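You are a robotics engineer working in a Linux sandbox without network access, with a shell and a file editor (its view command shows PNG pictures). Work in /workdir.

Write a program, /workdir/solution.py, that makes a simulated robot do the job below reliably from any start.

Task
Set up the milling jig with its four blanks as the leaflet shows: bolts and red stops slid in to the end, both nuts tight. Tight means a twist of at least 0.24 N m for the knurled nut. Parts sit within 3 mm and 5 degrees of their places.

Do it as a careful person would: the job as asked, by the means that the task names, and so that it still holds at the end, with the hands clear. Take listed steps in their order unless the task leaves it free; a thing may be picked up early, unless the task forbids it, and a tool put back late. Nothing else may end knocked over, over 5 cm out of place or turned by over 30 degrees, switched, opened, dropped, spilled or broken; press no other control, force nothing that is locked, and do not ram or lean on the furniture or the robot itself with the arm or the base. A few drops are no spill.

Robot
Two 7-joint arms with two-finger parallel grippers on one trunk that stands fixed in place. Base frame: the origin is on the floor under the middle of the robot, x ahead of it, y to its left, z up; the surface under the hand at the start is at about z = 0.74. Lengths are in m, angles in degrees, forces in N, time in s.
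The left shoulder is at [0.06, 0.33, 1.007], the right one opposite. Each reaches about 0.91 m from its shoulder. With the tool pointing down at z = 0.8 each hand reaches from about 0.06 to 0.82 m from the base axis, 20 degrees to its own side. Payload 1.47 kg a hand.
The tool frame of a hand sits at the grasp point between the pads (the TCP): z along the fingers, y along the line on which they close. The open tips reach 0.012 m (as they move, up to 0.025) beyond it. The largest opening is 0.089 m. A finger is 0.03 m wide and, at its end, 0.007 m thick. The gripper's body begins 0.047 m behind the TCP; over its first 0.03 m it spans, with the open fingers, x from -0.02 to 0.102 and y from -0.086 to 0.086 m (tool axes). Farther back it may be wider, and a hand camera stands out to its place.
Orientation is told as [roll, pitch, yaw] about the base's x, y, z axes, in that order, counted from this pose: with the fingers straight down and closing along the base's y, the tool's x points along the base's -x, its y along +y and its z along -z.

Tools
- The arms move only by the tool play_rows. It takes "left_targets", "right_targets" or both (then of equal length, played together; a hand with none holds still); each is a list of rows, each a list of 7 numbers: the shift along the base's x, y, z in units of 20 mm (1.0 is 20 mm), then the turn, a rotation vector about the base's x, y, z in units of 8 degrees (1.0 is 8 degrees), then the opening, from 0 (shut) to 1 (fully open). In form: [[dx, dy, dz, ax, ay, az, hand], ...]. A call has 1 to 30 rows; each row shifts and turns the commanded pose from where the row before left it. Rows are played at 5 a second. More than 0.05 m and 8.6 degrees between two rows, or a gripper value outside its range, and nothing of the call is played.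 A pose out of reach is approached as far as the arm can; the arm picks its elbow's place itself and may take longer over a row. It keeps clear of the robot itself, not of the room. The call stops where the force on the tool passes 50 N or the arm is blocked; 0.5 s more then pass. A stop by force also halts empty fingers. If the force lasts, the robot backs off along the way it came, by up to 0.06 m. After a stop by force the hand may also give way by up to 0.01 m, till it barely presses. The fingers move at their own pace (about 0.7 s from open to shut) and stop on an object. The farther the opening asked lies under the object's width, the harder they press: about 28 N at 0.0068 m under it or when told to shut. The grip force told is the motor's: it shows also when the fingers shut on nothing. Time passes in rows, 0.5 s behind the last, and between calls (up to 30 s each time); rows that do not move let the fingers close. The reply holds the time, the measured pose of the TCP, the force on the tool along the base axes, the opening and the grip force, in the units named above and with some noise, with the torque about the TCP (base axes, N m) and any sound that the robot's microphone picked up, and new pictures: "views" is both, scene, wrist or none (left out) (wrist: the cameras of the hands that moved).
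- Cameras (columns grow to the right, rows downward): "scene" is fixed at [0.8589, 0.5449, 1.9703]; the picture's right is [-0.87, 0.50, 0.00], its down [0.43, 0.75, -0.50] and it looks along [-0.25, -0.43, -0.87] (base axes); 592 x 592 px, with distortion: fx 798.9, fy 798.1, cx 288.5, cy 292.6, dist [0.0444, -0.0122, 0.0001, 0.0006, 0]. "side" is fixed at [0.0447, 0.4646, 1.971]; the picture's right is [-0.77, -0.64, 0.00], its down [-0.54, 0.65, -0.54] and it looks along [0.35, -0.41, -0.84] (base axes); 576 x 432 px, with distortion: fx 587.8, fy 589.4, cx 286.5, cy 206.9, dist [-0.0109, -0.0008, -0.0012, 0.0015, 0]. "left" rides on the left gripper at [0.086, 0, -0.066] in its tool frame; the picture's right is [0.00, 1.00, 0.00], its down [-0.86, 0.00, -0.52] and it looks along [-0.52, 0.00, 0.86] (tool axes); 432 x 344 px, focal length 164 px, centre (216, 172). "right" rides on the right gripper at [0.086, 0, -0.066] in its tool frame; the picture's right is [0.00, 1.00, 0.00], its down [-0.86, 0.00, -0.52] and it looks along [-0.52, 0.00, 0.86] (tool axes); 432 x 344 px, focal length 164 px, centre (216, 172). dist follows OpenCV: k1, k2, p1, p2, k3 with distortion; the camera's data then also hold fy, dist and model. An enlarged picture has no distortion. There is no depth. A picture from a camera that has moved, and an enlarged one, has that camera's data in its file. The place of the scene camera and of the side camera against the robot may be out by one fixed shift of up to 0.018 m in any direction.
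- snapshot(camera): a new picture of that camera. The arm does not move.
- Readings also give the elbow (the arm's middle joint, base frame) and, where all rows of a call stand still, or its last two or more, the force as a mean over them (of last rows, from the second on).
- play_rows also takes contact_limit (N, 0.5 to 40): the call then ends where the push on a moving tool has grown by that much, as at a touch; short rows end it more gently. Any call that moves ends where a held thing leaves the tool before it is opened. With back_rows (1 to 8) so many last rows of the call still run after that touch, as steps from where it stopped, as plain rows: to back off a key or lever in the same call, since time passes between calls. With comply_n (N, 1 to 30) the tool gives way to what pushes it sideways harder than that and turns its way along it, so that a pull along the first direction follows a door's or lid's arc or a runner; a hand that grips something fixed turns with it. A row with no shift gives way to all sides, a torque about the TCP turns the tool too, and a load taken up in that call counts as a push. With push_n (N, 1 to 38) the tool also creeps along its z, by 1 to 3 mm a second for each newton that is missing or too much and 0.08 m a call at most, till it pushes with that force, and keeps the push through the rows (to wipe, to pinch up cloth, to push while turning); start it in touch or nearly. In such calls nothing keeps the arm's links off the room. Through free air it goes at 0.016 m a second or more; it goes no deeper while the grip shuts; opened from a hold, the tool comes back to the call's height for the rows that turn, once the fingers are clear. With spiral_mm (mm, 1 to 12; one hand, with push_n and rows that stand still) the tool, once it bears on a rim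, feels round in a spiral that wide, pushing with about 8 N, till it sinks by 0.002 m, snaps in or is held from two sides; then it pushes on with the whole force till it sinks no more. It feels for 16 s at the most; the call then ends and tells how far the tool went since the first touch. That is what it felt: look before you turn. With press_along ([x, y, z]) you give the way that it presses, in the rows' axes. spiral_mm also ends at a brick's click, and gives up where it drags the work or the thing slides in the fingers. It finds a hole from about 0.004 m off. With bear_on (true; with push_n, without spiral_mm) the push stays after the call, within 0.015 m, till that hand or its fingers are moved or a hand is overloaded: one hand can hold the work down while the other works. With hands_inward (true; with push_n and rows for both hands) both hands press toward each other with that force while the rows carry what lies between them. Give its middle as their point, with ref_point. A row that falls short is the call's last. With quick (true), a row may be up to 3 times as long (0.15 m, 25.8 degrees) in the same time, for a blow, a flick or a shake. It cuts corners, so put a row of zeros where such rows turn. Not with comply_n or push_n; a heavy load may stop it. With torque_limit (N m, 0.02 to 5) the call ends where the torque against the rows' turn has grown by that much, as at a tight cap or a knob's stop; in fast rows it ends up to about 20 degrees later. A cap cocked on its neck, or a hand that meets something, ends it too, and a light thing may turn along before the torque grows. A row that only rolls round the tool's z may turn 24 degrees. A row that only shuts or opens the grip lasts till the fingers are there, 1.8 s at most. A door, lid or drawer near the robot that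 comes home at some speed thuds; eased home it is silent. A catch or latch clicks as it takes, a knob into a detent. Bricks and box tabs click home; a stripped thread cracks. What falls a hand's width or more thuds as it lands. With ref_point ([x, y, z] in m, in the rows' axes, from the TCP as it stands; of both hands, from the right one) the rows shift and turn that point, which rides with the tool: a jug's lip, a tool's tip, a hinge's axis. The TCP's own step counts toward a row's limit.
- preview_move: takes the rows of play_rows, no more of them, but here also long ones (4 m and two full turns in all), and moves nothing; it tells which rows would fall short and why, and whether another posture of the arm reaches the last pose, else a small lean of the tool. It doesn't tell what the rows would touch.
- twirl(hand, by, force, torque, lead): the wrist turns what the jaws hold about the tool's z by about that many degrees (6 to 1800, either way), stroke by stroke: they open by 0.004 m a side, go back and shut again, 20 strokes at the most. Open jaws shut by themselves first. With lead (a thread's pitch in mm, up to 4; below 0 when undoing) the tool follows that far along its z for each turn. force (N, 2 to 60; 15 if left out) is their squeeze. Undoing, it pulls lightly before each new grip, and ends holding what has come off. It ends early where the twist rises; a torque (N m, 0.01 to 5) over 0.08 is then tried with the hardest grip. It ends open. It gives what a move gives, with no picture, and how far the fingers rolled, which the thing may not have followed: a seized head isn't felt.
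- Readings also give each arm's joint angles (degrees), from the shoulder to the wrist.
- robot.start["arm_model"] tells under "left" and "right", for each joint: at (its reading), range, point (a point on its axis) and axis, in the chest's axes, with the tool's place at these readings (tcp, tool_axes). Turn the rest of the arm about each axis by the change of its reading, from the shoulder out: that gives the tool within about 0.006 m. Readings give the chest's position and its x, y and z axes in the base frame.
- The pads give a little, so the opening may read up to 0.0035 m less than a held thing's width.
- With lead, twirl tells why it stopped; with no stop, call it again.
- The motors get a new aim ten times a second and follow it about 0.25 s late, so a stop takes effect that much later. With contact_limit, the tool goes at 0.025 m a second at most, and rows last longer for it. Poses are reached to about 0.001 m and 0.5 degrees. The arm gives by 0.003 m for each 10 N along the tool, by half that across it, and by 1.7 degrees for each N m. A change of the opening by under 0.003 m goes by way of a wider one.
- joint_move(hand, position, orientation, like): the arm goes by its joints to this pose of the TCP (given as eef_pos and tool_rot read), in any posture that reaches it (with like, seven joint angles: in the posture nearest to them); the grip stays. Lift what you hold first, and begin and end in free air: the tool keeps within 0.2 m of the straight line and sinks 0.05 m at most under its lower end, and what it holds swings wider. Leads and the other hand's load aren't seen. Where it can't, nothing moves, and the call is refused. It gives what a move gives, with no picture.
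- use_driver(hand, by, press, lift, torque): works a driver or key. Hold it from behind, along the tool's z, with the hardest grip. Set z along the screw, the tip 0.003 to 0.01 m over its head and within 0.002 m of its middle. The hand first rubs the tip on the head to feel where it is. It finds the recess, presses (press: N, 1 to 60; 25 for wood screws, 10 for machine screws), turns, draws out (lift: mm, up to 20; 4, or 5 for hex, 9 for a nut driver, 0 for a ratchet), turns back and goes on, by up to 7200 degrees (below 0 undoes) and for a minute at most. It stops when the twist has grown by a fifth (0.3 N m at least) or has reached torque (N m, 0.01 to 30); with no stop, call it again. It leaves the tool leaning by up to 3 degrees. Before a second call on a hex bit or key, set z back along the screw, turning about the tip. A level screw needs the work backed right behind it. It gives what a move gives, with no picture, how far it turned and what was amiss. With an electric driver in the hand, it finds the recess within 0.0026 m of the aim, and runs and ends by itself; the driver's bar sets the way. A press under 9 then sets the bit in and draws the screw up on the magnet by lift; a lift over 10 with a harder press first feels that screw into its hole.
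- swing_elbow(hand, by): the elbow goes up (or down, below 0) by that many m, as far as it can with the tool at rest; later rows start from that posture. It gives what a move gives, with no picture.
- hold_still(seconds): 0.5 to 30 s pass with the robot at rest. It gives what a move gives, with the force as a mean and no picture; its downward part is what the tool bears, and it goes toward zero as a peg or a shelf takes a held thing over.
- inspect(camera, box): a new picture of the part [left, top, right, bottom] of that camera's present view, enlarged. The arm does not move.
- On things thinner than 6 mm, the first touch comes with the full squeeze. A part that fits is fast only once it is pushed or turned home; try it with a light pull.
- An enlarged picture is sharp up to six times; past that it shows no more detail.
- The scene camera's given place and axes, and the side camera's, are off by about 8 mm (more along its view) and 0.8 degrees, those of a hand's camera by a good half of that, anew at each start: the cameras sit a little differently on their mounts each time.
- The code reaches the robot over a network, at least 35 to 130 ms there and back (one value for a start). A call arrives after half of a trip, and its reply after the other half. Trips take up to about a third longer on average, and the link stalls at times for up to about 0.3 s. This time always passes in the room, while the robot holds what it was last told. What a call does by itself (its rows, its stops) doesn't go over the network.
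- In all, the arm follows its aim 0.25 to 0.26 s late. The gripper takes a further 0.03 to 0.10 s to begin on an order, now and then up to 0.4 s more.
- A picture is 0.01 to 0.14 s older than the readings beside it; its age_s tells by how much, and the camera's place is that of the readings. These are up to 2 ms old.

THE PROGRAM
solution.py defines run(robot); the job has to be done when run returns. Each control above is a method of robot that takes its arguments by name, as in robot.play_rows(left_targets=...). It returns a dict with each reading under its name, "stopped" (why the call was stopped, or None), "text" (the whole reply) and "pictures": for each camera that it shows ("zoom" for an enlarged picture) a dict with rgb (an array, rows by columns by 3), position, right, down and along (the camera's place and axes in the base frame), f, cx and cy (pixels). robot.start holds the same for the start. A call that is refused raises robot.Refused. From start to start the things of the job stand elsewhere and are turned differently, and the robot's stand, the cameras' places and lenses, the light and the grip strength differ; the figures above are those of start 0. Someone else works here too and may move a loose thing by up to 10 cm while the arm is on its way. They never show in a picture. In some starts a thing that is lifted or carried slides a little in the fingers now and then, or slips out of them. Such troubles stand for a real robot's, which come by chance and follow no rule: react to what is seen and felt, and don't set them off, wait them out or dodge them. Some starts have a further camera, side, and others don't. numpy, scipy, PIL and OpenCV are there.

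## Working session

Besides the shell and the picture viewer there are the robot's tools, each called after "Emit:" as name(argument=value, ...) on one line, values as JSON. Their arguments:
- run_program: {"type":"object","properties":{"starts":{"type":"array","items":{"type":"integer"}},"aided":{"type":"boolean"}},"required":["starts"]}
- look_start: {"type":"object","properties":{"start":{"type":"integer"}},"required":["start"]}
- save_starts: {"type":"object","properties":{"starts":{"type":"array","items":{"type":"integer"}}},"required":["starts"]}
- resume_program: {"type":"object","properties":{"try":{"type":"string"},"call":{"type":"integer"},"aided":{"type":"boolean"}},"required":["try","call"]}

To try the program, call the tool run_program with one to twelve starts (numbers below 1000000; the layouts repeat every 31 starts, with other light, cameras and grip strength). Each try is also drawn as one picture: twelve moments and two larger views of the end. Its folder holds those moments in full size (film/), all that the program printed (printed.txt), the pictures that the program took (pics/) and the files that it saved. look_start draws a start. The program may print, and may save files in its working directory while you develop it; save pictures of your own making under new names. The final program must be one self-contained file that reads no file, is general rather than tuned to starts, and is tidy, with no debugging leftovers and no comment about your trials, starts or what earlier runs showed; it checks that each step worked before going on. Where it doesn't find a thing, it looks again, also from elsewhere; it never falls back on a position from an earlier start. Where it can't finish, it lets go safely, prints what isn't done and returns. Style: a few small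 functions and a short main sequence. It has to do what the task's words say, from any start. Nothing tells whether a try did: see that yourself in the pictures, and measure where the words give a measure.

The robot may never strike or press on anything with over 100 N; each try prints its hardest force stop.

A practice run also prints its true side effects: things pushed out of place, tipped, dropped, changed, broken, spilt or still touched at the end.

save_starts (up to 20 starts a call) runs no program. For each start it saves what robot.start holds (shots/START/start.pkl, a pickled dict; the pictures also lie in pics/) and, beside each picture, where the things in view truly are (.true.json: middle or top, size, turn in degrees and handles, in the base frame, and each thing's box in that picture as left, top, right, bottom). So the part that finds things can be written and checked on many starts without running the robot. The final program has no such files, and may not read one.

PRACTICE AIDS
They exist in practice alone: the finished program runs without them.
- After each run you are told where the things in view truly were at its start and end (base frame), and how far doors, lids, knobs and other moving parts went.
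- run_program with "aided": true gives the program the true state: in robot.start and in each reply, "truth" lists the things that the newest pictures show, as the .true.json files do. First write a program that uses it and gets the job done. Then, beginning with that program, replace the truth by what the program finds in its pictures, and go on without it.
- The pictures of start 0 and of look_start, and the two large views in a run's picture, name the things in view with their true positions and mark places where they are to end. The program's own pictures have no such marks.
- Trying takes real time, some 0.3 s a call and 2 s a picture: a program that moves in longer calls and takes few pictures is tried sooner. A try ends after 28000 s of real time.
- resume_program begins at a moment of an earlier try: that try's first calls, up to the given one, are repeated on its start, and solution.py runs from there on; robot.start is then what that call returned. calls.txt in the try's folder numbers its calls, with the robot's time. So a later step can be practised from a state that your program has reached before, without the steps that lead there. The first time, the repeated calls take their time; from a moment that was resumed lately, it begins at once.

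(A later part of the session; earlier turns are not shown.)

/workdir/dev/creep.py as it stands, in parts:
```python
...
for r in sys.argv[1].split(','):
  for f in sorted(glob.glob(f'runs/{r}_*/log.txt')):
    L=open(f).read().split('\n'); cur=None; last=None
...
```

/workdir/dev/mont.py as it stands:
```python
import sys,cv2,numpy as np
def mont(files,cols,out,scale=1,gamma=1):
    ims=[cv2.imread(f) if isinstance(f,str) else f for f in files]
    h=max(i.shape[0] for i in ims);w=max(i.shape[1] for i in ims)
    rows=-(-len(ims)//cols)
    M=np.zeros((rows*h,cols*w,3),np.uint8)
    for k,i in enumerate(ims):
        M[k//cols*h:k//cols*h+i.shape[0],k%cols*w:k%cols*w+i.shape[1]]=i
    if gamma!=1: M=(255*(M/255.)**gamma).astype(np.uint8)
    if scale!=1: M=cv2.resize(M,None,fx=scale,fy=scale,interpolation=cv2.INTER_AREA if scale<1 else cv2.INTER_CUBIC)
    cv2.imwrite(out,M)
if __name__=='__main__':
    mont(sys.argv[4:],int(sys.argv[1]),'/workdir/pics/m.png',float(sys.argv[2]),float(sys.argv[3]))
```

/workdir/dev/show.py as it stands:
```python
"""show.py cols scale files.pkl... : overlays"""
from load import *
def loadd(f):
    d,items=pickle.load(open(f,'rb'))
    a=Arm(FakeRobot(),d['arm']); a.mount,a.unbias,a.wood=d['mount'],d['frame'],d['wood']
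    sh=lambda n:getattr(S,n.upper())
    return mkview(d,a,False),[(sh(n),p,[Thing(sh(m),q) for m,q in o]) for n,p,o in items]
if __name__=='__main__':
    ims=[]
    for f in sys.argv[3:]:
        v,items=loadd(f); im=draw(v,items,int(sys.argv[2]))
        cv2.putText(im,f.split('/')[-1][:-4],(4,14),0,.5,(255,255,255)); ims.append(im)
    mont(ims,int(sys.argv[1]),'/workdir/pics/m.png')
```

```bash
cd /workdir && cat src/e_plan.py
```

```text
# ---------------------------------------------------------------- planning

GAP = 0.005         # air between each finger and a part before the grip
SHUT = -2 * GAP     # the width that stands for shut fingers
CRUISE = 0.145      # all but the leaflet is lower than this
HANG = 0.027        # of the empty fingers under the TCP
AMPLE = 0.007       # more room than this is no better
STYLES = sorted(product((0, 12, 24, 36), (0, -0.005, 0.005, -0.01, 0.01)),
                key=lambda style: style[0] / 12000 + abs(style[1]) / 5)       # lean, and shift along the pads
LEANS = -30, -21, -12, 0, 15, 30, 45, 60, 69                                  # of the hand at a toppled part
BITES = sorted((abs(shift) / 8 + (0.008 - depth) / 3, shift, depth)           # cost, that shift, and depth
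               for shift, depth in product((0, -0.006, 0.006, -0.011, 0.011), (0.008, 0.005, 0.0025)))


@dataclass(eq=False)
class Seat(Thing):
    """A part where it is to end, and the pose at which the last, straight part of its way begins."""
    entry: np.ndarray

    @property
    def path(self):
        shares = spaced(0, 1, 0.25) if apart(self.pose, self.entry) > 0.01 else [1]
        return [self.entry + share * (self.pose - self.entry) for share in shares]


@dataclass
class Plan:
    merit: float
    room: float
    arm: Arm
    part: Thing
    grasp: np.ndarray       # the tool in the part's frame
    width: float
    seat: Seat
    turn: float = 0.0       # of the part in its seat

    @property
    def tool(self):
        return self.part.pose @ self.grasp

    def hover(self, margin):
        """The tool drawn up till its fingertips are so far over the part."""
        return drawn_up(self.tool, self.part.skin[:, 2].max() - lowest(self.tool, self.width)[0] + margin)


def drawn_up(tool, rise):
    """The tool raised along its pads."""
    way = UP - tool[:3, 1] * tool[2, 1]
    return at(*way * rise / way[2]) @ tool


def seats(jig):
    """The seats in the order of the leaflet."""
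    def slid(shape, x, y, half):
        return Seat(shape, jig @ at(x, y, APRON), jig @ at(MOUTH - half - 0.005, y, APRON))

    def lowered(shape, x, y, z, rim, yaw=0):
        return Seat(shape, jig @ at(x, y, z, yaw), jig @ at(x, y, rim + 0.004, yaw))

    return ([slid(BOLT, 0, y, 0.014) for y in SLOTS] + [slid(STOP, -0.0365, y, 0.0225) for y in SLOTS]
            + [lowered(PIN, PIN_HOLE, 0, APRON, PLATE)]
            + [lowered(LINER, 0, y, APRON, PLATE) for y in BORES]
            + [lowered(BLANK, 0, y, APRON, 0.054) for y in BORES]
            + [lowered(CLAMP, 0, y, 0.082, 0.12, 90) for y in SLOTS]
            + [lowered(WASHER, 0, y, 0.096, 0.12) for y in SLOTS]
            + [lowered(NUT, 0, y, 0.104, 0.12) for y in SLOTS])


def grasps(shape, lean, shift):
    """For each turn of the hand about a part: the tool in the part's frame, and the part's width."""
    x, z = shape.grip
    height = max(z, 0.001 + 0.015 * np.sin(np.radians(lean)))
    if height + shift * np.tan(np.radians(lean)) > z + 0.0025:
        return {}
    turns = range(0, 360, 90 if len(shape.widths) > 1 else 10)
    widths = {turn: shape.widths[turn // 90 % len(shape.widths)] for turn in turns}
    return {turn: (at(x, 0, height, turn) @ tool_at(shift, 0, 0, 0, lean) @ at(z=-tip_depth(width)), width)
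            for turn, width in widths.items()}


@cache
def hand_bounds(width):
    fingers = finger(width)
    low, high = (np.array([getattr(box, end) for box in fingers + HAND]) for end in ("low", "high"))
    high[:len(fingers), 1] += GAP
    return low.T[..., None], high.T[..., None]


def lowest(tool, width):
    """The height of the lowest corner of each of the hand's boxes, the fingertips first."""
    low, high = (bounds[..., 0].T * tool[2, :3] for bounds in hand_bounds(width))
    return tool[2, 3] + np.minimum(low, high) @ [1, 0, 1] - abs(high[:, 1])


def clearance(tool, width, points):
    """How near the hand comes to those points that are not under its fingertips."""
    local = tool[:3, :3].T @ (points[points[:, 2] > lowest(tool, width)[0] - 0.001] - tool[:3, 3]).T
    local[1] = abs(local[1])
    local = local[:, None, (local[1] < 0.09) & (local[0] > -0.07) & (local[0] < 0.12)]
    low, high = hand_bounds(width)
    return np.maximum(low - local, local - high).max(0).min(initial=1.0)


def passes(tool, width, skin):
    """Whether the fingers get down to this pose, and up again, without touching a part."""
    rise = drawn_up(tool, 1)[:3, 3] - tool[:3, 3]
    swept = np.vstack([skin - by * rise for by in spaced(0, np.ptp(skin[:, 2]), 0.005)])
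    return clearance(tool, width, swept) > 0.0012


def overhead(tool, hang):
    """The pose above this one in which all that hangs so far under the tool clears the parts."""
    return raised(tool, max(0, TABLE + CRUISE + hang - tool[2, 3]))


def in_front(tool, jig):
    """This pose, drawn back from the leaflet."""
    return at(x=min(0, jig[0, 3] + 0.08 - tool[0, 3])) @ tool


def obstacles(bench, pose, *but, reach=0.06):
    points = np.vstack([thing.skin for thing in bench.things(*but)])
    return points[norm(points[:, :2] - pose[:2, 3], axis=1) < reach + 1.5 * (points[:, 2] - TABLE)]


def room(bench, arm, poses, grasp, width, points):
    """The least room of an arm that comes down to the first of a part's poses and goes through the rest."""
    tools = [pose @ grasp for pose in poses]
    above = overhead(tools[0], (tools[0] - poses[0])[2, 3])
    tools.append(in_front(above, bench.jig))
    if any(arm.slack(tool) < 0.006 for tool in (above, tools[0], overhead(tools[-2], HANG), *tools[-2:])):
        return -1.0
    return min(AMPLE, *(clearance(tool, width, points) for tool in tools)) - 0.0045 * arm.has_failed(tools[0])


def best_plan(bench, parts, seat=None, styles=STYLES, but=None):
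    """The best way to take one of these parts, and to bring it to the seat if one is given."""
    shape, best, least_cost = parts[0].shape, Plan(-1, -1, *[None] * 6), 1
    points = {thing: obstacles(bench, thing.pose, thing, but) for thing in parts + [seat] if thing}
    for lean, shift in styles:
        cost, options = lean / 12000 + abs(shift) / 5, grasps(shape, lean, shift)
        if AMPLE - cost <= best.room - least_cost:
            break
        for arm in bench.arms:
            def ways(thing, poses):
                rooms = {turn: room(bench, arm, poses, *option, points[thing]) for turn, option in options.items()}
                return [(turn, value, arm.winding(poses[0] @ options[turn][0]))
                        for turn, value in rooms.items() if value > -1]

            puts = ways(seat, seat.path) if seat else [(0, AMPLE, 180)]
            takes = [(part, *way) for part in parts if puts for way in ways(part, [part.pose])]
            waking = 0.0005 * (apart(arm.pose, arm.home) < 0.02)
            for (part, a, take, first), (b, put, last) in product(takes, puts):
                turning = abs(first - 180) + abs(last - 180) / 2 + abs(first - last)
                crossing = max(0, -arm.side * part.pose[1, 3] - 0.1)
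                merit = min(take, put) - cost - turning / 500000 - crossing / 200 - waking
                if merit > best.merit and not (seat and shape.period and (b - a) % shape.period):
                    best, least_cost = Plan(merit, min(take, put), arm, part, *options[a], seat, b - a), cost
    return best


def free_spots(bench, part, near):
    """Places on the table with room around them, the nearest first."""
    others = KDTree(np.vstack([thing.skin[:, :2] for thing in bench.things(part) + bench.shunned]))
    spots = [at(*bench.jig[:2, 3] + place) for place in product(spaced(-0.29, -0.01, 0.04), spaced(-0.48, 0.48, 0.04))]
    return sorted((spot for spot in spots if others.query(spot[:2, 3])[0] > 0.07), key=lambda spot: apart(spot, near))


def plan_aside(bench, part, seat=None):
    """A way to set a part down on a free spot, from which it can then go to the seat if one is given."""
    if part.toppled:
        return None
    enough, best = min(0.005, best_plan(bench, [part]).room - 0.001), None
    for spot in free_spots(bench, part, at(0.45, (part.pose[1, 3] + (seat or part).pose[1, 3]) / 4))[:40]:
        for turn in range(0, part.shape.period or 1, 30):
            pose = spot @ at(z=TABLE, yaw=turn)
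            if seat and best_plan(bench, [Thing(part.shape, pose)], seat, STYLES[:1], but=part).room < 0.002:
                continue
            plan = best_plan(bench, [part], Seat(part.shape, pose, raised(pose, 0.006)), but=part)
            best = plan if best is None or plan.merit > best.merit else best
            if best.room >= enough:
                return best
    return best


def reaches(bench, arm, *tools):
    """Whether an arm would get down to each of these poses in turn, and up again."""
    ways = [(in_front(overhead(tool, HANG), bench.jig), overhead(tool, HANG)) for tool in tools]
    return arm.manages(*(pose for tool, (front, over) in zip(tools, ways) for pose in (front, over, tool, over, front)))


def placings(bench, plan, rest):
    """The plan with its part set down in this way, for each of the nearest free spots at which the hand has room."""
    def has_room(pose):
        return room(bench, plan.arm, [pose], plan.grasp, plan.width, points) > 0.004

    points = np.vstack([thing.skin for thing in bench.things(plan.part)])
    spots = free_spots(bench, plan.part, at(0.45, plan.part.pose[1, 3] * 0.8))[:60:3]
    poses = (spot @ at(yaw=turn) @ rest for spot, turn in product(spots, sorted(range(-180, 180, 45), key=abs)))
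    if lowest(rest @ plan.grasp, plan.width).min() > TABLE - 0.002:
        for pose in islice(filter(has_room, poses), 24):
            yield replace(plan, seat=Seat(plan.part.shape, pose, raised(pose, 0.006)))


def plan_release(bench):
    """A way to set the load down on a free spot: upright, or else as it hangs."""
    arm, shape = bench.arm, bench.arm.load.shape
    plan = Plan(0, 0, arm, Thing(shape, arm.pose @ arm.load.pose), inv(arm.load.pose), arm.width, None)
    for turned in (at(yaw=angles(plan.part.pose)[0]), plan.part.pose):
        for placing in placings(bench, plan, shape.resting(turned)):
            if reaches(bench, arm, placing.seat.pose @ plan.grasp):
                return placing
    raise Trouble(f"there is no free spot for the {shape.name}")


def pinches(part):
    """Lines along which the fingers can close on a toppled part, the best first: point, direction and width."""
    shape, up = part.shape, part.pose[2, :3]
    x, z = shape.grip
    lines = [line for solid in shape.solids for line in solid.pinches(up)] + [((x, 0, z), UP, shape.height)]
    lines.sort(key=lambda line: norm(np.array([x, 0, z + 0.008]) - line[0]) + abs(up @ line[1]) / 30)
    return [(apply(part.pose, point if way is not UP else [x, 0, width / 2]), part.pose[:3, :3] @ way, width)
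            for point, way, width in lines if abs(up @ way) < 0.6 and width + 2 * GAP < FULL_OPENING]


def turns_to_rest(part, frame, rising):
    """Turns about the y of this frame after which a part can be set down: nearer to upright, or else as it lies."""
    x, y, z = part.pose[:3, 2] @ frame[:3, :3]
    shape, lean = part.shape, np.degrees(np.arctan2(x, z))
    if abs(y) > 0.7:
        return [] if rising else [0]
    if not rising:
        return [min((side * tilt(rest.pose) - lean for rest in shape.rests for side in (1, -1)), key=abs)]
    goal = 90 if abs(lean) > 125 else shape.settles if abs(lean) > 60 else 0
    return {goal - lean, -goal - lean}


def lying_grasps(part, point, way, rising):
    """Poses of the fingertips that pinch a toppled part along this line, each with how the part is to rest."""
    for x, y, z in (way, -way):
        yaw = np.degrees(np.arctan2(-x, y))
        frame = at(*point, yaw, roll=np.degrees(np.arcsin(z)))
        for turn in turns_to_rest(part, frame, rising):
            rest = part.shape.resting(at(yaw=yaw, pitch=turn) @ inv(frame) @ part.pose)
            yield from ((frame @ tool_at(0, 0, 0, 0, lean), rest) for lean in LEANS)


def best_bite(bench, arm, part, tips, width, rest, points):
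    """The best plan to take a part with the fingertips at or a little beside this pose."""
    best = Plan(-1, -1, *[None] * 6)
    for cost, shift, depth in BITES:
        tool = tips @ at(shift, 0, depth - tip_depth(width))
        grasp = inv(part.pose) @ tool
        cost += max(tilt(tool @ DOWN), tilt(rest @ grasp @ DOWN)) / 30000 + abs(arm.winding(tool) - 180) / 100000
        if AMPLE - cost <= best.merit or arm.slack(tool) < 0:
            break
        if (min(*lowest(tool, width), *lowest(rest @ grasp, width)) > TABLE + 0.0008
                and all(passes(pose @ grasp, width + 0.004, apply(pose, part.shape.skin))
                        for pose in (part.pose, rest))):
            space = room(bench, arm, [part.pose], grasp, width, points)
            best = max(best, Plan(space - cost, space, arm, part, grasp, width, None), key=lambda plan: plan.merit)
    return best


def lying_plans(bench, part, pinch, rising, least, suits=None):
    """Ways with this much room to pinch a toppled part and to set it down, turned toward upright or as it suits."""
    (point, way, width), points = pinch, obstacles(bench, part.pose, part, reach=0.3)
    plans = [(best_bite(bench, arm, part, tips, width, rest, points), rest)
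             for (tips, rest), arm in product(lying_grasps(part, point, way, rising), bench.arms)]
    for plan, rest in sorted(plans, key=lambda pair: -pair[0].merit)[:6]:
        if plan.room > least and reaches(bench, plan.arm, plan.tool):
            for placing in placings(bench, plan, rest):
                pose = placing.seat.pose
                if (rising or suits(pose)) and reaches(bench, plan.arm, plan.tool, pose @ plan.grasp):
                    yield placing


def plan_righting(bench, part, least):
    """A way to stand a toppled part up, or else to lay it where that can be done; None if there is none."""
    def suits(pose):
        laid = Thing(part.shape, pose)
        return next(patience, 0) and any(any(lying_plans(without, laid, pinch, True, 0.003))
                                         for pinch in pinches(laid)[:2])

    without = bench.imagined(other for other in bench.loose if other is not part)
    lines, patience = pinches(part), iter(range(100, 0, -1))
    for first, rising in product(range(0, len(lines), 4), (True, False)):
        for pinch in lines[first:first + 4]:
            for plan in lying_plans(bench, part, pinch, rising, least, suits):
                return plan


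def plan_clearing(bench, part):
    """A way to set aside a standing part that keeps the hands from a toppled one."""
    standing = [other for other in bench.loose if not other.toppled]
    plan = standing and plan_righting(bench.imagined(set(bench.loose) - set(standing)), part, 0.003)
    if plan:
        aside = plan_aside(bench, min(standing, key=lambda other: clearance(plan.tool, plan.width, other.skin)))
        return aside if aside and aside.room > -0.003 else None


def plan_recovery(bench, part):
    return plan_righting(bench, part, 0.003) or plan_clearing(bench, part) or plan_righting(bench, part, -0.002)


def strokes(bench, part):
    """Level shifts along which a part could slide, first those that end in the open and near a free spot."""
    def is_open(stroke):
        return not any((other.hides(skin, skin + stroke, -0.001) & ~other.hides(skin, skin + 0.001 * UP, 0)).any()
                       for other in others)

    def cost(stroke):
        end = (part.middle + stroke)[:2]
        return 0.3 * norm(end - [0.45, 0.8 * end[1]]) - min(0.07, outlines.query(end)[0])

    skin, others = part.skin + 0.002 * UP, bench.things(part)
    outlines = KDTree(np.vstack([other.skin[:, :2] for other in others]))
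    shifts = (length * at(yaw=turn)[:3, 0] for length, turn in product((0.1, 0.06, 0.03), range(0, 360, 15)))
    return sorted((shift for shift in shifts if bench.is_over_table(part.middle + 2 * shift) and is_open(shift)),
                  key=cost)


def shove_starts(part, stroke, leans):
    """Poses of the shut fingers just behind a part, the lowest and most upright first."""
    skin, frame = part.skin, at(*part.middle, np.degrees(np.arctan2(stroke[1], stroke[0])))
    heights = spaced(skin[:, 2].min() + 0.003, skin[:, 2].max() - 0.004, 0.01)
    sidesteps = np.ptp(skin @ frame[:3, 1]) * np.array([0, -0.3, 0.3])
    turns = sorted(range(0, 360, 30), key=lambda turn: turn % 90)
    for z, lean, sidestep, turn in product(heights, leans, sidesteps, turns):
        tips = frame @ tool_at(0, sidestep, 0, turn, lean) @ at(z=-tip_depth(0))
        tips = raised(tips, z - lowest(tips, 0)[0])
        tools = (at(*-back * frame[:3, 0]) @ tips for back in spaced(0.015, 0.08, 0.002))
        yield from islice((tool for tool in tools if passes(tool, SHUT, skin)), 1, 2)


def plan_shove(bench, part):
    """A way to push a part that no hand can pinch: the plan for the shut fingers and their stroke, or None."""
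    points = obstacles(bench, part.pose, part, reach=0.3)
    for leans, stroke in product(((0, 15, 30), (45, 60)), strokes(bench, part)[:24]):
        path = [at(*share * stroke) @ part.pose for share in spaced(0, 1, 0.2)]
        for tool, arm in product(shove_starts(part, stroke, leans), bench.arms):
            grasp = inv(part.pose) @ tool
            if (room(bench, arm, path, grasp, SHUT, points) > 0.0012 and passes(tool, SHUT, points)
                    and reaches(bench, arm, tool, path[-1] @ grasp)):
                return Plan(0, 0, arm, part, grasp, 0, None), stroke


def must_go_first(bench, seat, part):
    """A loose part that stands in the way to a seat, or that can't be taken once the seat is filled."""
    way = KDTree(Thing(seat.shape, seat.entry).skin)
    now, later = bench.imagined([]), bench.imagined([], [seat])
    for other in bench.loose:
        high = other.skin[other.skin[:, 2] > seat.entry[2, 3] + 0.001]
        if other is part or other.toppled or apart(other.pose, seat.pose) > 0.16:
            continue
        if len(high) and way.query(high)[0].min() < 0.015:
            return other
        left = best_plan(later, [other]).room
        if left < 0.003 and left < best_plan(now, [other]).room - 0.001:
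            return other


def detours(bench, parts, seat, styles):
    """Moves that may make more room, each with the room that it has and makes."""
    easiest = best_plan(bench, parts)
    if easiest.arm:
        yield plan_aside(bench, easiest.part, seat), AMPLE
    for other in bench.loose:
        if other not in parts and any(apart(other.pose, thing.pose) < 0.13 for thing in parts + [seat]):
            rest = bench.imagined(part for part in bench.loose if part is not other)
            made = max(best_plan(rest, parts, seat, styles).room,
                       best_plan(rest, parts).room if easiest.room < 0.003 else -1)
            if made > easiest.room + 0.001 or easiest.room >= 0.003:
                yield plan_aside(bench, other), made


def next_plan(bench, seat):
    """The next move toward filling a seat: straight there, or first onto a free spot."""
    parts = [part for part in bench.loose if part.shape is seat.shape and not part.toppled]
    if not parts:
        raise Trouble(f"no {seat.shape.name} stands ready")
    styles = STYLES[:1] if seat.shape is NUT else STYLES
    plan = best_plan(bench, parts, seat, styles)
    first = must_go_first(bench, seat, plan.part)
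    if first:
        plan = plan_aside(bench, first, seat if first in parts else None) or plan
    elif plan.room < 0.003:
        best = plan.room + 0.001
        for detour, made in detours(bench, parts, seat, styles):
            if detour and min(detour.room, made) > best:
                plan, best = detour, min(detour.room, made) + 0.001
            if best > 0.004:
                break
    if plan.room < -0.003:
        raise Trouble(f"no hand gets at a {seat.shape.name}")
    return plan
```

```bash
cd /workdir && cat src/d_bench.py src/c_arm.py && cat dev/logs.py && ls runs/034_start188 | head -20
```

```text
# ---------------------------------------------------------------- what stands where

def find_jig(views):
    """The jig's pose, roughly, or None."""
    fits = [(None, 0.5)]
    for x, y, turn, _ in blobs(layer(views, JIG.colour, TABLE + JIG.level), JIG.skin, range(-20, 21, 5), 8, 3):
        guess = at(x, y, TABLE, turn)
        for view in sorted(views, key=lambda view: apart(view.pose, guess))[:2]:
            fits.append(spot_jig(view, guess, (-3, 0, 3)))
    log("jig", [(fit[0][:3, 3], fit[1]) for fit in fits[1:]])  # DBG
    pose = max(fits, key=lambda fit: fit[1])[0]
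    return None if pose is None else raised(pose, TABLE - pose[2, 3])


def find_furniture(views, jig):
    """The leaflet behind the jig, and the bin."""
    leaflet, score = locate(views, LEAFLET, jig @ at(0.2, pitch=30), 0.12, range(-24, 25, 2), step=0.006)
    log("leaflet", leaflet[:2, 3], angles(leaflet), score)  # DBG
    furniture = [Thing(LEAFLET, leaflet)]
    for x, y, turn, _ in blobs(layer(views, BIN.colour, TABLE + BIN.level), BIN.skin, [0], 8, 1):
        pose, score = locate(views, BIN, at(x, y, TABLE, turn), 0.08, range(-12, 13, 3), step=0.005)
        log("bin", x, y, pose[:2, 3], angles(pose)[0], score)  # DBG
        if score > 0.3:
            furniture.append(Thing(BIN, pose))
    return furniture


def sightings(views, rest, known):
    """Places where a part seems to rest in this way, each with the weight of its evidence."""
    shape = rest.shape
    shares = layer(views, shape.colour, rest.middle[2] if rest.toppled else TABLE + shape.level)
    for x, y, turn, _ in blobs(shares, rest.skin, rest.turns(15)[:12], 3, shape.count + 6):
        thing = Thing(shape, at(x, y, 0, turn) @ rest.pose)
        if any(other.covers(thing) for other in known):
            continue
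        near = sorted((view for view in views if view.shows(thing, known)),
                      key=lambda view: apart(view.pose, thing.pose))[:3]
        if near:
            span = 0.02 if rest.toppled else 0.008
            thing.pose, score = locate(near, shape, thing.pose, span, rest.turns(15), known, step=0.002)
            log2("   seen", shape.name, thing.middle[:2], round(tilt(thing.pose)), angles(thing.pose)[0], score)  # DBG
            if score > 0.3:
                yield (score - 0.25) * len(shape.edges(UP)), thing


def recognise(views, thing, known):
    """Find how a sighted part rests, from close pictures; the answer is the quality of that fit, and the part."""
    fits = [locate(views, thing.shape, at(*thing.middle[:2]) @ rest.pose, 0.024, rest.turns(4), known, step=0.002)
            for rest in thing.shape.rests]
    pose, score = max(fits, key=lambda fit: fit[1])
    log("   recognise", thing.shape.name, Thing(thing.shape, pose).middle, round(tilt(pose)), angles(pose)[0], [fit[1] for fit in fits])  # DBG
    for view in views: dump("recognise_" + thing.shape.name, view, (thing.shape, pose, known))  # DBG
    part = Thing(thing.shape, pose)
    return min(score, worst_quality(views, part, known) + 0.15), part


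class Bench:
    """The arms, and all that is known of the table."""

    def __init__(self, robot):
        self.arms = [Arm(robot, "left"), Arm(robot, "right")]
        self.arm = self.arms[1]     # the one at work; the other waits at home
        self.jig, self.furniture, self.loose, self.mounted = None, [], [], []
        self.searches = 0           # in vain, one after the other
        self.shunned = []           # parts as they would stand on spots that proved not to be free

    def forget_troubles(self):
        self.shunned = []
        for arm in self.arms:
            arm.failures = []

    def imagined(self, loose, more=()):
        """The table with only these loose parts, and with more seats filled."""
        bench = copy(self)
        bench.loose, bench.mounted = list(loose), self.mounted + list(more)
        return bench

    def things(self, *but):
        return [thing for thing in [Thing(JIG, self.jig)] + self.furniture + self.loose + self.mounted
                if thing not in but]

    def missing(self, shape):
        return shape.count - sum(part.shape is shape for part in self.loose + self.mounted + [self.arm.load] if part)

    @property
    def complete(self):
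        return not any(self.missing(shape) for shape in PARTS)

    def has_gone(self, part, view):
        others = self.things(part)
        return (view.shows(part, others)
                and locate([view], part.shape, part.pose, 0.004, others=others, step=0.002)[1] < 0.3)

    def note(self, thing, gone=()):
        """Take a sighting into the list of loose parts: as one of those gone from their places, or as a new one."""
        was = [part for part in gone if part.shape is thing.shape]
        if not (self.is_free(thing, gone) and (was or self.missing(thing.shape))):
            return False
        if was:
            part = min(was, key=lambda part: apart(part.pose, thing.pose))
            log("   moved", part.shape.name, part.pose[:2, 3], thing.pose[:2, 3], round(tilt(thing.pose)))  # DBG
            part.pose = thing.pose
            gone.remove(part)
        else:
            log("   found", thing.shape.name, thing.pose[:2, 3], round(tilt(thing.pose)))  # DBG
            self.loose.append(thing)
        return True

    def could_hold(self, part):
        """Whether a part would be over the table, and not where another is."""
        return (part.skin[:, 2].min() > TABLE - 0.004
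                and all(norm(part.middle - other.middle) > 0.012 for other in self.loose + self.mounted))

    def nooks(self, near):
        """Points around a pose where a part may have come to rest on or against something, the nearest first."""
        skins = np.vstack([thing.skin for thing in self.things()])
        feet = KDTree(skins[skins[:, 2] < TABLE + 0.05])
        points = [np.r_[near[:2, 3] + step, TABLE + 0.037] for step in product(spaced(-0.24, 0.24, 0.08), repeat=2)]
        tops = [np.r_[part.pose[:2, 3], TABLE + 0.1] for part in self.mounted
                if part.shape in (BLANK, CLAMP) and apart(part.pose, near) < 0.12]
        return sorted(tops + [point for point in points if feet.query(point)[0] < 0.065],
                      key=lambda point: norm(point - near[:3, 3]))

    def is_over_table(self, point):
        x, y, _ = apply(inv(self.jig), point)
        return -0.35 < x < 0.4 and abs(y) < 0.66

    def is_free(self, thing, gone):
        """Whether a thing would be on the table, and not where another is."""
        return (self.is_over_table(thing.middle)
                and not any(other.covers(thing) or thing.covers(other) for other in self.things(*gone)))


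# ---------------------------------------------------------------- arms

FULL_OPENING, FULL_STRETCH = 0.089, 0.645
ROW_UNITS = np.array([0.02] * 3 + [np.radians(8)] * 3)


class Trouble(Exception):
    """A step went wrong; it may be tried again."""


def tool_at(x, y, z, yaw, lean=0.0):
    return at(x, y, z, yaw, lean) @ DOWN


def raised(pose, by):
    return at(z=by) @ pose


def aimed(point, yaw, lean, distance):
    """The tool pose from which the camera looks straight at a point."""
    pose = tool_at(0, 0, 0, yaw, lean)
    return at(*point - apply(pose @ LENS, [0, 0, distance])) @ pose


def eased(count):
    """Shares of a way after each of so many rows, gentle at both ends."""
    speed = np.minimum(1, np.minimum(np.arange(count) + 0.7, np.arange(count)[::-1] + 0.6) / 1.7)
    return np.cumsum(speed) / speed.sum()


class Arm:
    def __init__(self, robot, name):
        self.robot, self.name, self.side = robot, name, 1 if name == "left" else -1
        self.reply = robot.start
        self.asked = self.opening
        self.mount, self.unbias = np.eye(4), np.eye(4)      # correct its camera's place, in its own and in base axes
        self.wood = np.array([140, 115, 85], np.float32)    # the table's colour in its camera
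        self.load, self.width = None, 0.0                   # the thing held, posed in the tool frame
        self.scatter, self.readings = np.zeros(6), 1        # from the pose read to the pose commanded
        self.failures = []                                  # the poses at which it came to grief
        self.shoulder = np.array([0.06, 0.33 * self.side, 1.007])
        self.home = tool_at(0.36, 0.56 * self.side, 1.02, 90 * self.side)

    def read(self, key):
        return np.array(self.reply[f"{self.name}_{key}"])

    @property
    def pose(self):
        return at(*self.read("eef_pos"), *self.read("tool_rot")[::-1]) @ DOWN

    @property
    def aim(self):
        """The commanded pose; the tool comes to rest a little off it, differently each time."""
        return twisted(self.pose, self.scatter)

    @property
    def opening(self):
        return float(self.read("opening"))

    def bearing(self, pose):
        x, y = pose[:2, 3] - self.shoulder[:2]
        return np.degrees(np.arctan2(y, x))

    def winding(self, pose):
        """The hand's turn against the arm; the wrist's stops are near 0 and 360."""
        return (np.degrees(np.arctan2(-pose[0, 1], pose[1, 1])) - self.bearing(pose)) % 360

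    def stretch(self, pose):
        """How far the wrist is from the shoulder at this pose."""
        axis = pose[:3, 2]
        hub = pose[:3, 3] - 0.247 * axis - self.shoulder
        along = hub @ axis
        return np.hypot(along, norm(hub - along * axis) - 0.076)

    def slack(self, pose):
        """How much farther the arm could stretch at this pose; below 0 if it doesn't get there."""
        wound, lean = abs(self.winding(pose) - 180), tilt(pose @ DOWN)
        if wound > (172 if lean < 8 else 135) or (lean > 45 and wound < 70):     # there the wrist would hang low
            return -1.0
        stretch = self.stretch(pose)
        return min(FULL_STRETCH - stretch, stretch - 0.17)

    def within_reach(self, pose, slack=0.003):
        """This pose, drawn toward the shoulder till the arm has this slack."""
        while self.stretch(pose) > FULL_STRETCH - slack:
            pose = at(*0.002 * (self.shoulder - pose[:3, 3])[:2]) @ pose
        return pose

    def failure(self, pose, what):
        self.failures.append(pose)
        return Trouble(f"the {self.name} hand {what}")

    def has_failed(self, pose):
        """How often something went wrong with the hand turned like this, at this place or over it."""
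        return sum(apart(pose, other) < 0.03 and norm((pose - other)[:3, :3]) < 0.6 for other in self.failures)

    def way(self, start, end, wound):
        """The poses after each row of a straight move that keeps the wrist, wound so far, within its stops."""
        first, last = (np.r_[pose[:3, 3], angles(pose @ DOWN)] for pose in (start, end))
        change = last - first
        change[3:] = wrapped(change[3:])
        if abs(change[3]) > 12 or apart(start, end) > 0.08:
            change[3] = self.winding(end) - wound + self.bearing(end) - self.bearing(start)
        count = 1
        while np.diff(eased(count), prepend=0).max() * max(norm(change[:3]) / 0.045, norm(change[3:]) / 8.3) > 1:
            count += 1
        return [at(*first + share * change) @ DOWN for share in eased(count)]

    def row(self, twist=(0,) * 6):
        return (twist / ROW_UNITS).tolist() + [min(1.0, self.asked / FULL_OPENING)]

    def rows(self, *poses, stride=1):
        rows, last, wound = [], self.aim, 180 + self.side * self.read("joint angles")[6]
        for goal in poses:
            for pose in self.way(last, goal, wound + wrapped(self.winding(last) - wound))[::-stride][::-1]:
                rows.append(self.row(twist_between(last, pose)))
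                last, wound = pose, wound + wrapped(self.winding(pose) - wound)
        return rows

    def manages(self, *poses):
        """Whether the arm would get through these poses, for its joints and for the rest of the robot."""
        try:
            reply = self.robot.preview_move(**{f"{self.name}_targets": self.rows(*poses, stride=6)})
        except self.robot.Refused as refusal:  # DBG
            log("TROUBLE", "preview refused", refusal); return False  # DBG
        except self.robot.Refused:
            return False
        log2("      preview", len(poses), reply["text"][:200])  # DBG
        return "fall short" not in reply["text"]

    def call(self, control, **options):
        """Use a control of the robot; the answer is why it was stopped, or None."""
        try:
            self.reply = getattr(self.robot, control)(**options)
        except self.robot.Refused as refusal:
            raise Trouble(f"the {self.name} arm refused: {refusal}") from None
        log_call(self, control, options)  # DBG
        self.scatter, self.readings = np.zeros(6), 1
        return self.reply["stopped"]

    def follow(self, aim, readings, rows, stopped):
        """Keep track of the commanded pose through these rows, as a running mean over the readings."""
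        twists = np.array(rows)[:, :6] * ROW_UNITS
        for twist in twists:
            aim = twisted(aim, twist)
        scatter, moved = twist_between(self.pose, aim) * [1, 1, 0, 1, 1, 1], twists.any()
        if stopped:
            scatter -= twists[-1] * (scatter @ twists[-1]) / (twists[-1] @ twists[-1] + 1e-12)
        log2("        scatter", (scatter * [1e3, 1e3, 1e3, 57, 57, 57]).round(1), readings)  # DBG
        if norm(scatter[:3]) < 0.004 and norm(scatter[3:]) < 0.025:
            self.scatter, self.readings = scatter * (1 - moved / (readings + 1)), min(7, readings + moved)

    def play(self, rows, **options):
        for first in range(0, len(rows), 30):
            aim, readings, batch = self.aim, self.readings, rows[first:first + 30]
            stopped = self.call("play_rows", **{f"{self.name}_targets": batch}, **options)
            if "push_n" not in options:
                self.follow(aim, readings, batch, stopped)
            if self.load and self.opening < self.width - 0.006:
                name, self.load = self.load.shape.name, None
                raise Trouble(f"a {name} slipped out of the {self.name} hand")
            if stopped:
                return stopped

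    def move(self, *poses):
        """Move through free air."""
        stopped = self.play(self.rows(*poses) + [self.row()])
        if stopped:
            raise self.failure(poses[-1], f"was stopped: {stopped}")

    def feel(self, shift, force):
        """Move slowly, and more so at both ends; the answer is whether the tool touched something."""
        count = int(norm(shift) / 0.0015) + 1
        marks = [mark for mark in range(count + 1) if mark <= 9 or mark >= count - 7 or mark % 20 == 0]
        rows = [self.row(np.r_[shift * step / count, 0, 0, 0]) for step in np.diff(marks)]
        return self.play(rows, contact_limit=force) is not None

    def way_to(self, pose):
        return (pose - self.aim)[:3, 3]

    def reach(self, pose):
        for _ in range(3):
            if norm(self.way_to(pose)) < 0.004 and norm(pose - self.pose) < 0.03:
                return
            self.move(pose)
        raise self.failure(pose, "doesn't get to its place")

    def grip(self, opening):
        self.asked = opening
        self.play([self.row()])

    def regrip(self, shift):
        """Let the load stand by itself for a moment, grip it again and shift it."""
        self.asked = self.width + 0.005
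        loose, self.asked = [self.row()] * 3, 0
        self.play(loose + [self.row(), self.row(np.r_[shift, 0, 0, 0])])

    def take_posture(self, pose):
        """Go by the joints to a pose near by, with the elbow bent and over the line from shoulder to hand."""
        joints = self.read("joint angles")
        like = [-self.side * self.bearing(pose), joints[1] * np.cos(np.radians(joints[2])), 0, max(50, joints[3]), 0,
                joints[5], self.side * (self.winding(pose) - 180)]
        with suppress(Trouble):
            self.call("joint_move", hand=self.name, position=pose[:3, 3].tolist(),
                      orientation=angles(pose @ DOWN)[::-1].tolist(), like=[float(angle) for angle in like])

    def look(self):
        return View(self, self.robot.snapshot(camera=self.name)["pictures"][self.name], wide=True)

    def look_at(self, point, radius):
        """An enlarged picture of a ball around this point."""
        x, y, depth = apply(inv(self.pose @ LENS), point)
        size = np.array([216, 172])
        half = size * np.clip(163.5 * radius * norm([x, y, depth]) / depth ** 2 / 172, 1 / 6, 1)
        middle = np.clip(size + 163.5 * np.array([x, y]) / depth, half, 2 * size - half)
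        box = [int(round(value)) for value in (*middle - half, *middle + half)]
        return View(self, self.robot.inspect(camera=self.name, box=box)["pictures"]["zoom"], wide=False)


# ---- dev only
import pickle, time, os
np.set_printoptions(precision=4, suppress=True, linewidth=200)
LOG = []; T0 = time.time()
CLOCK = [0.0, 0]
def _fmt(a):
    if isinstance(a, (float, np.floating)): return "%.4g" % a
    if isinstance(a, (list, tuple)): return "[" + " ".join(_fmt(x) for x in a) + "]"
    return str(a)
def log2(*a):
    s = "%5.0f %4.0f %4.0f " % (CLOCK[0], time.time() - T0, time.process_time()) + " ".join(_fmt(x) for x in a)
    LOG.append(s)
    if os.environ.get("VERB"): print(s)
    else:
        with open("log.txt", "a") as f: f.write(s + "\n")
def log(*a):
    log2(*a)
    if not os.environ.get("VERB") and os.environ.get("SHOW"): print(LOG[-1])
def log_call(arm, control, options):
    r = arm.reply; CLOCK[0] = r["clock"]
    o = {k: (len(v) if k.endswith("targets") else v) for k, v in options.items() if k not in ("position", "orientation", "like")}
    p = arm.pose
    log2("      .", control, o, (p[:3, 3] * 1000).round(1), angles(p @ DOWN).round(1), "F", arm.read("ft_force"), "M", arm.read("moment"), "o", arm.opening, "j", arm.read("joint angles").round().astype(int), (r["stopped"] or "").replace("the twist at the wrist rose to the torque asked for", "TIGHT").replace("the force on the tool changed by as much as was asked; the commanded pose now lies on the row's line, as far along as the tool got", "TOUCH"))
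    extra = [l for l in r["text"].split("\n") if not l.startswith(("left_", "right_", "clock", "chest", "left joints allow", "right joints allow", "stopped in")) and l.strip()]
    extra = [l for l in extra if not l.startswith(("stopped: the twist", "stops so far"))]
    if extra: log2("        |", " | ".join(extra)[:500])
def draw(v, items, scale=2):
    im = cv2.resize((255 * (v.rgb[..., ::-1] / 255.) ** .7).astype(np.uint8), None, fx=scale, fy=scale, interpolation=cv2.INTER_CUBIC)
    for k, it in enumerate(items):
        for p in v.edges(*it)[1]:
            x, y = ((p + .5) * scale).astype(int); im[y, x] = ((0, 255, 0), (255, 0, 255), (0, 255, 255))[k % 3]
    return im
def vdict(v):
    return dict(arm=v.arm.name, rgb=v.rgb, f=v.f, centre=v.centre, told=v.told, opening=2 * v.fingers[0].low[1], mount=v.arm.mount, frame=v.arm.unbias, wood=v.arm.wood)
def dump(tag, v, *items):
    CLOCK[1] += 1
    name = "d%03d_%s" % (CLOCK[1], tag)
    pass
    pickle.dump((vdict(v), [(i[0].name if i[0] not in (JIG_TOP, BOLT_END) else "jig_top" if i[0] is JIG_TOP else "bolt_end", i[1], [(o.shape.name, o.pose) for o in (i[2] if len(i) > 2 else [])]) for i in items]), open(name + ".pkl", "wb"))
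    log2("      pic", name)
KEEP = {}
RESUME = LIMIT = None
def describe(p):
    T = p.part.pose @ p.grasp; G = p.seat.pose @ at(yaw=p.turn) @ p.grasp
    return '%-6s %-5s room %4.1f from %s yaw %4.0f lean %2.0f w %.0f shift %.0f psi %3.0f -> %s yaw %4.0f psi %3.0f' % (p.part.shape.name, p.arm.name, p.room * 1000, p.part.pose[:2, 3].round(3), angles(T @ DOWN)[0], tilt(T @ DOWN), p.width * 1000, 1000 * norm((p.grasp @ at(z=tip_depth(p.width)))[:2, 3] - [p.part.shape.grip[0], 0]), p.arm.winding(T), p.seat.pose[:2, 3].round(3), angles(G @ DOWN)[0], p.arm.winding(G))
def save_state(b):
    t = max(a.reply["clock"] for a in b.arms)
    L = lambda X: [(k.shape.name, k.pose) for k in X]
    pickle.dump((b.jig, L(b.furniture), L(b.loose), L(b.mounted), [(a.mount, a.unbias, a.wood, a.asked, -a.unbias[:3, 3]) for a in b.arms]), open("state_%07.1f.pkl" % t, "wb"))
def load_state(b):
    if RESUME is None or b.arms[0].reply["clock"] < 1: return False
    b.jig, F, L, M, A = pickle.loads(RESUME)
    b.furniture, b.loose, b.mounted = ([Thing(globals()[n.upper()], p) for n, p in X] for X in (F, L, M))
    for a, x in zip(b.arms, A): a.mount, a.unbias, a.wood, a.asked, _ = x
    b.arm = max(b.arms, key=lambda a: apart(a.pose, a.home))
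    return True
_survey, _seats, SKIP = survey, seats, [0]
def survey(bench):
    if load_state(bench): SKIP[0] = len(bench.mounted)
    else: _survey(bench)
def seats(jig):
    return _seats(jig)[SKIP[0]:LIMIT]
calls.txt
d001_measure_bolt.pkl
d002_hold_bolt.pkl
d003_sight_bolt.pkl
d004_measure_bolt.pkl
d005_measure_bolt.pkl
d006_hold_bolt.pkl
d007_sight_bolt.pkl
d008_measure_bolt.pkl
d009_measure_stop.pkl
d010_hold_stop.pkl
d011_hold_stop.pkl
d012_recognise_stop.pkl
d013_recognise_stop.pkl
d014_measure_stop.pkl
d015_hold_stop.pkl
d016_recognise_stop.pkl
d017_recognise_stop.pkl
d018_measure_stop.pkl
d019_hold_stop.pkl
```

```bash
cd /workdir && cat dev/load.py; ls runs/034_start188/state* | head -20; sed -n 1,40p dev/t29.py; grep -c ASIDE runs/03[1-4]_start*/log.txt | tr '\n' ' ' | sed 's/runs\///g; s/\/log.txt//g'
```

```text
import sys,pickle,json,glob,numpy as np,cv2,time
import types
S=types.ModuleType('S'); sys.modules['S']=S
src=''.join(open(f).read() for f in sorted(glob.glob('/workdir/src/[a-h]_*.py')))+open('/workdir/dev/logs.py').read()
exec(compile(src,'/workdir/_all.py','exec'),S.__dict__); open('/workdir/_all.py','w').write(src)
from S import *
np.set_printoptions(precision=4,suppress=True,linewidth=160)
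class FakeRobot:
    class Refused(Exception): pass
    def preview_move(self,**k): return {'text':'ok'}
    start={f'{n}_{k}':v for n in('left','right') for k,v in(('opening',.089),('eef_pos',[.4,0,1]),('tool_rot',[0,0,0]),('joint angles',[0,0,0,90,0,70,-150]))}
def mkview(d,arm,wide,opening=.089):
    v=View.__new__(View); v.arm=arm
    for k in('rgb','f','centre','told'): setattr(v,k,d[k])
    v.fingers=finger(d.get('opening',opening))+[PALM]
    sm=cv2.GaussianBlur(v.rgb.astype(np.float32),(0,0),.7)
    if wide: arm.wood=wood_colour(sm,arm.wood)
    v.image=sm/arm.wood; v.fields={}; v.wide=wide
    return v
def load(run):
    V,jig=pickle.load(open(glob.glob(f'/workdir/runs/{run}/views.pkl')[0],'rb'))
    b=Bench(FakeRobot()); arms={a.name:a for a in b.arms}
    return {k:[mkview(d,arms[d['arm']],not k.startswith('cal')) for d in vs] for k,vs in V.items()},b,arms
def truth(start):
    out={}
    for f in glob.glob(f'/workdir/shots/{start}/pics/*.true.json'):
        for t in json.load(open(f))['things']: out[(t['name'],tuple(t['centre']))]=t
    return list(out.values())
sys.path.insert(0,'/workdir/dev')
from mont import mont
runs/034_start188/state_00067.1.pkl
runs/034_start188/state_00113.7.pkl
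runs/034_start188/state_00147.6.pkl
runs/034_start188/state_00200.1.pkl
runs/034_start188/state_00230.7.pkl
runs/034_start188/state_00268.1.pkl
runs/034_start188/state_00304.0.pkl
runs/034_start188/state_00339.6.pkl
runs/034_start188/state_00377.0.pkl
runs/034_start188/state_00413.6.pkl
runs/034_start188/state_00452.6.pkl
runs/034_start188/state_00498.2.pkl
runs/034_start188/state_00529.6.pkl
runs/034_start188/state_00566.6.pkl
runs/034_start188/state_00604.5.pkl
runs/034_start188/state_00642.3.pkl
runs/034_start188/state_00693.8.pkl
runs/034_start188/state_00724.5.pkl
runs/034_start188/state_00756.9.pkl
runs/034_start188/state_00817.2.pkl
"""joint calibration from scratch on stored views"""
from show import *
np.set_printoptions(precision=2); out={}
for d in sorted(sum((glob.glob(f'/workdir/runs/{k}_*') for k in sys.argv[1:]),[])):
    r=d.split('/')[-1]; jig0,F,L,M,A=pickle.load(open(sorted(glob.glob(d+'/state*'))[0],'rb'))
    true=np.r_[np.round((jig0[0,3]-.04)/.05)*.05+.04,np.round(jig0[1,3]/.05)*.05]
    V,b,arms=load(r)
    for arm,a in zip(b.arms,A): arm.unbias=at(*-a[4])
    j1=calibrate(b.arms,V['left']+V['calleft'],find_jig(V['left']))
    jig=calibrate(b.arms,V['left']+V['calleft']+V['right']+V['calright'],j1)
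    for k,v in dict(x1=(j1[0,3]-true[0])*1e3,yaw1=angles(j1)[0],x=(jig[0,3]-true[0])*1e3,y=(jig[1,3]-true[1])*1e3,yaw=angles(jig)[0],q=worst_quality(V['calleft']+V['calright'],Thing(JIG_TOP,jig),[])).items(): out.setdefault(k,[]).append(v)
    def new(v): v.arm.mount,v.arm.unbias=arms[v.arm.name].mount,arms[v.arm.name].unbias
    Fs=sorted(glob.glob(d+'/d*recognise*'))
    for f1,f2 in zip(Fs[::2],Fs[1::2]):
        (v1,it),(v2,_)=loadd(f1),loadd(f2); shape,pose,known=it[0]
        if tilt(pose)>1 or quality([v1,v2],shape,pose,known)<.5: continue
        raw=inv(v1.arm.unbias)@pose; new(v1);new(v2)
        p=refine([v1,v2],shape,v1.arm.unbias@raw,SHIFT_AND_TURN,known,(9,7,5,3,2,2)); out.setdefault('z',[]).append((p[2,3]-TABLE)*1000)
    for f in sorted(glob.glob(d+'/d*hold_liner*'))[:2]:
        v,it=loadd(f); shape,pose,_=it[0]; raw=inv(v.arm.unbias)@pose; new(v)
        p=refine([v],shape,v.arm.unbias@raw,np.eye(6)[:3],(),(9,7,5,3,2,2)); out.setdefault('holdy',[]).append((LENS@inv(v.told)@inv(v.arm.unbias)@p)[1,3]*1000)
for k,v in out.items(): print(k,len(v),'mean %.2f sd %.2f'%(np.mean(v),np.std(v)),np.sort(v).round(2)[[0,1,-2,-1]])
031_start155:1 031_start156:2 031_start157:0 031_start158:0 031_start159:3 031_start160:1 031_start161:0 031_start162:5 031_start163:1 031_start164:18 031_start172:1 031_start173:4 032_start164:3 033_start156:2 033_start161:0 033_start164:3 033_start165:2 033_start166:0 033_start167:1 033_start168:3 033_start169:0 033_start170:2 033_start171:3 033_start173:1 033_start174:1 034_start164:3 034_start173:1 034_start186:1 034_start187:2 034_start188:16 034_start189:3 034_start190:3 034_start191:1 034_start192:0 034_start193:5 034_start194:1 034_start196:4 
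```

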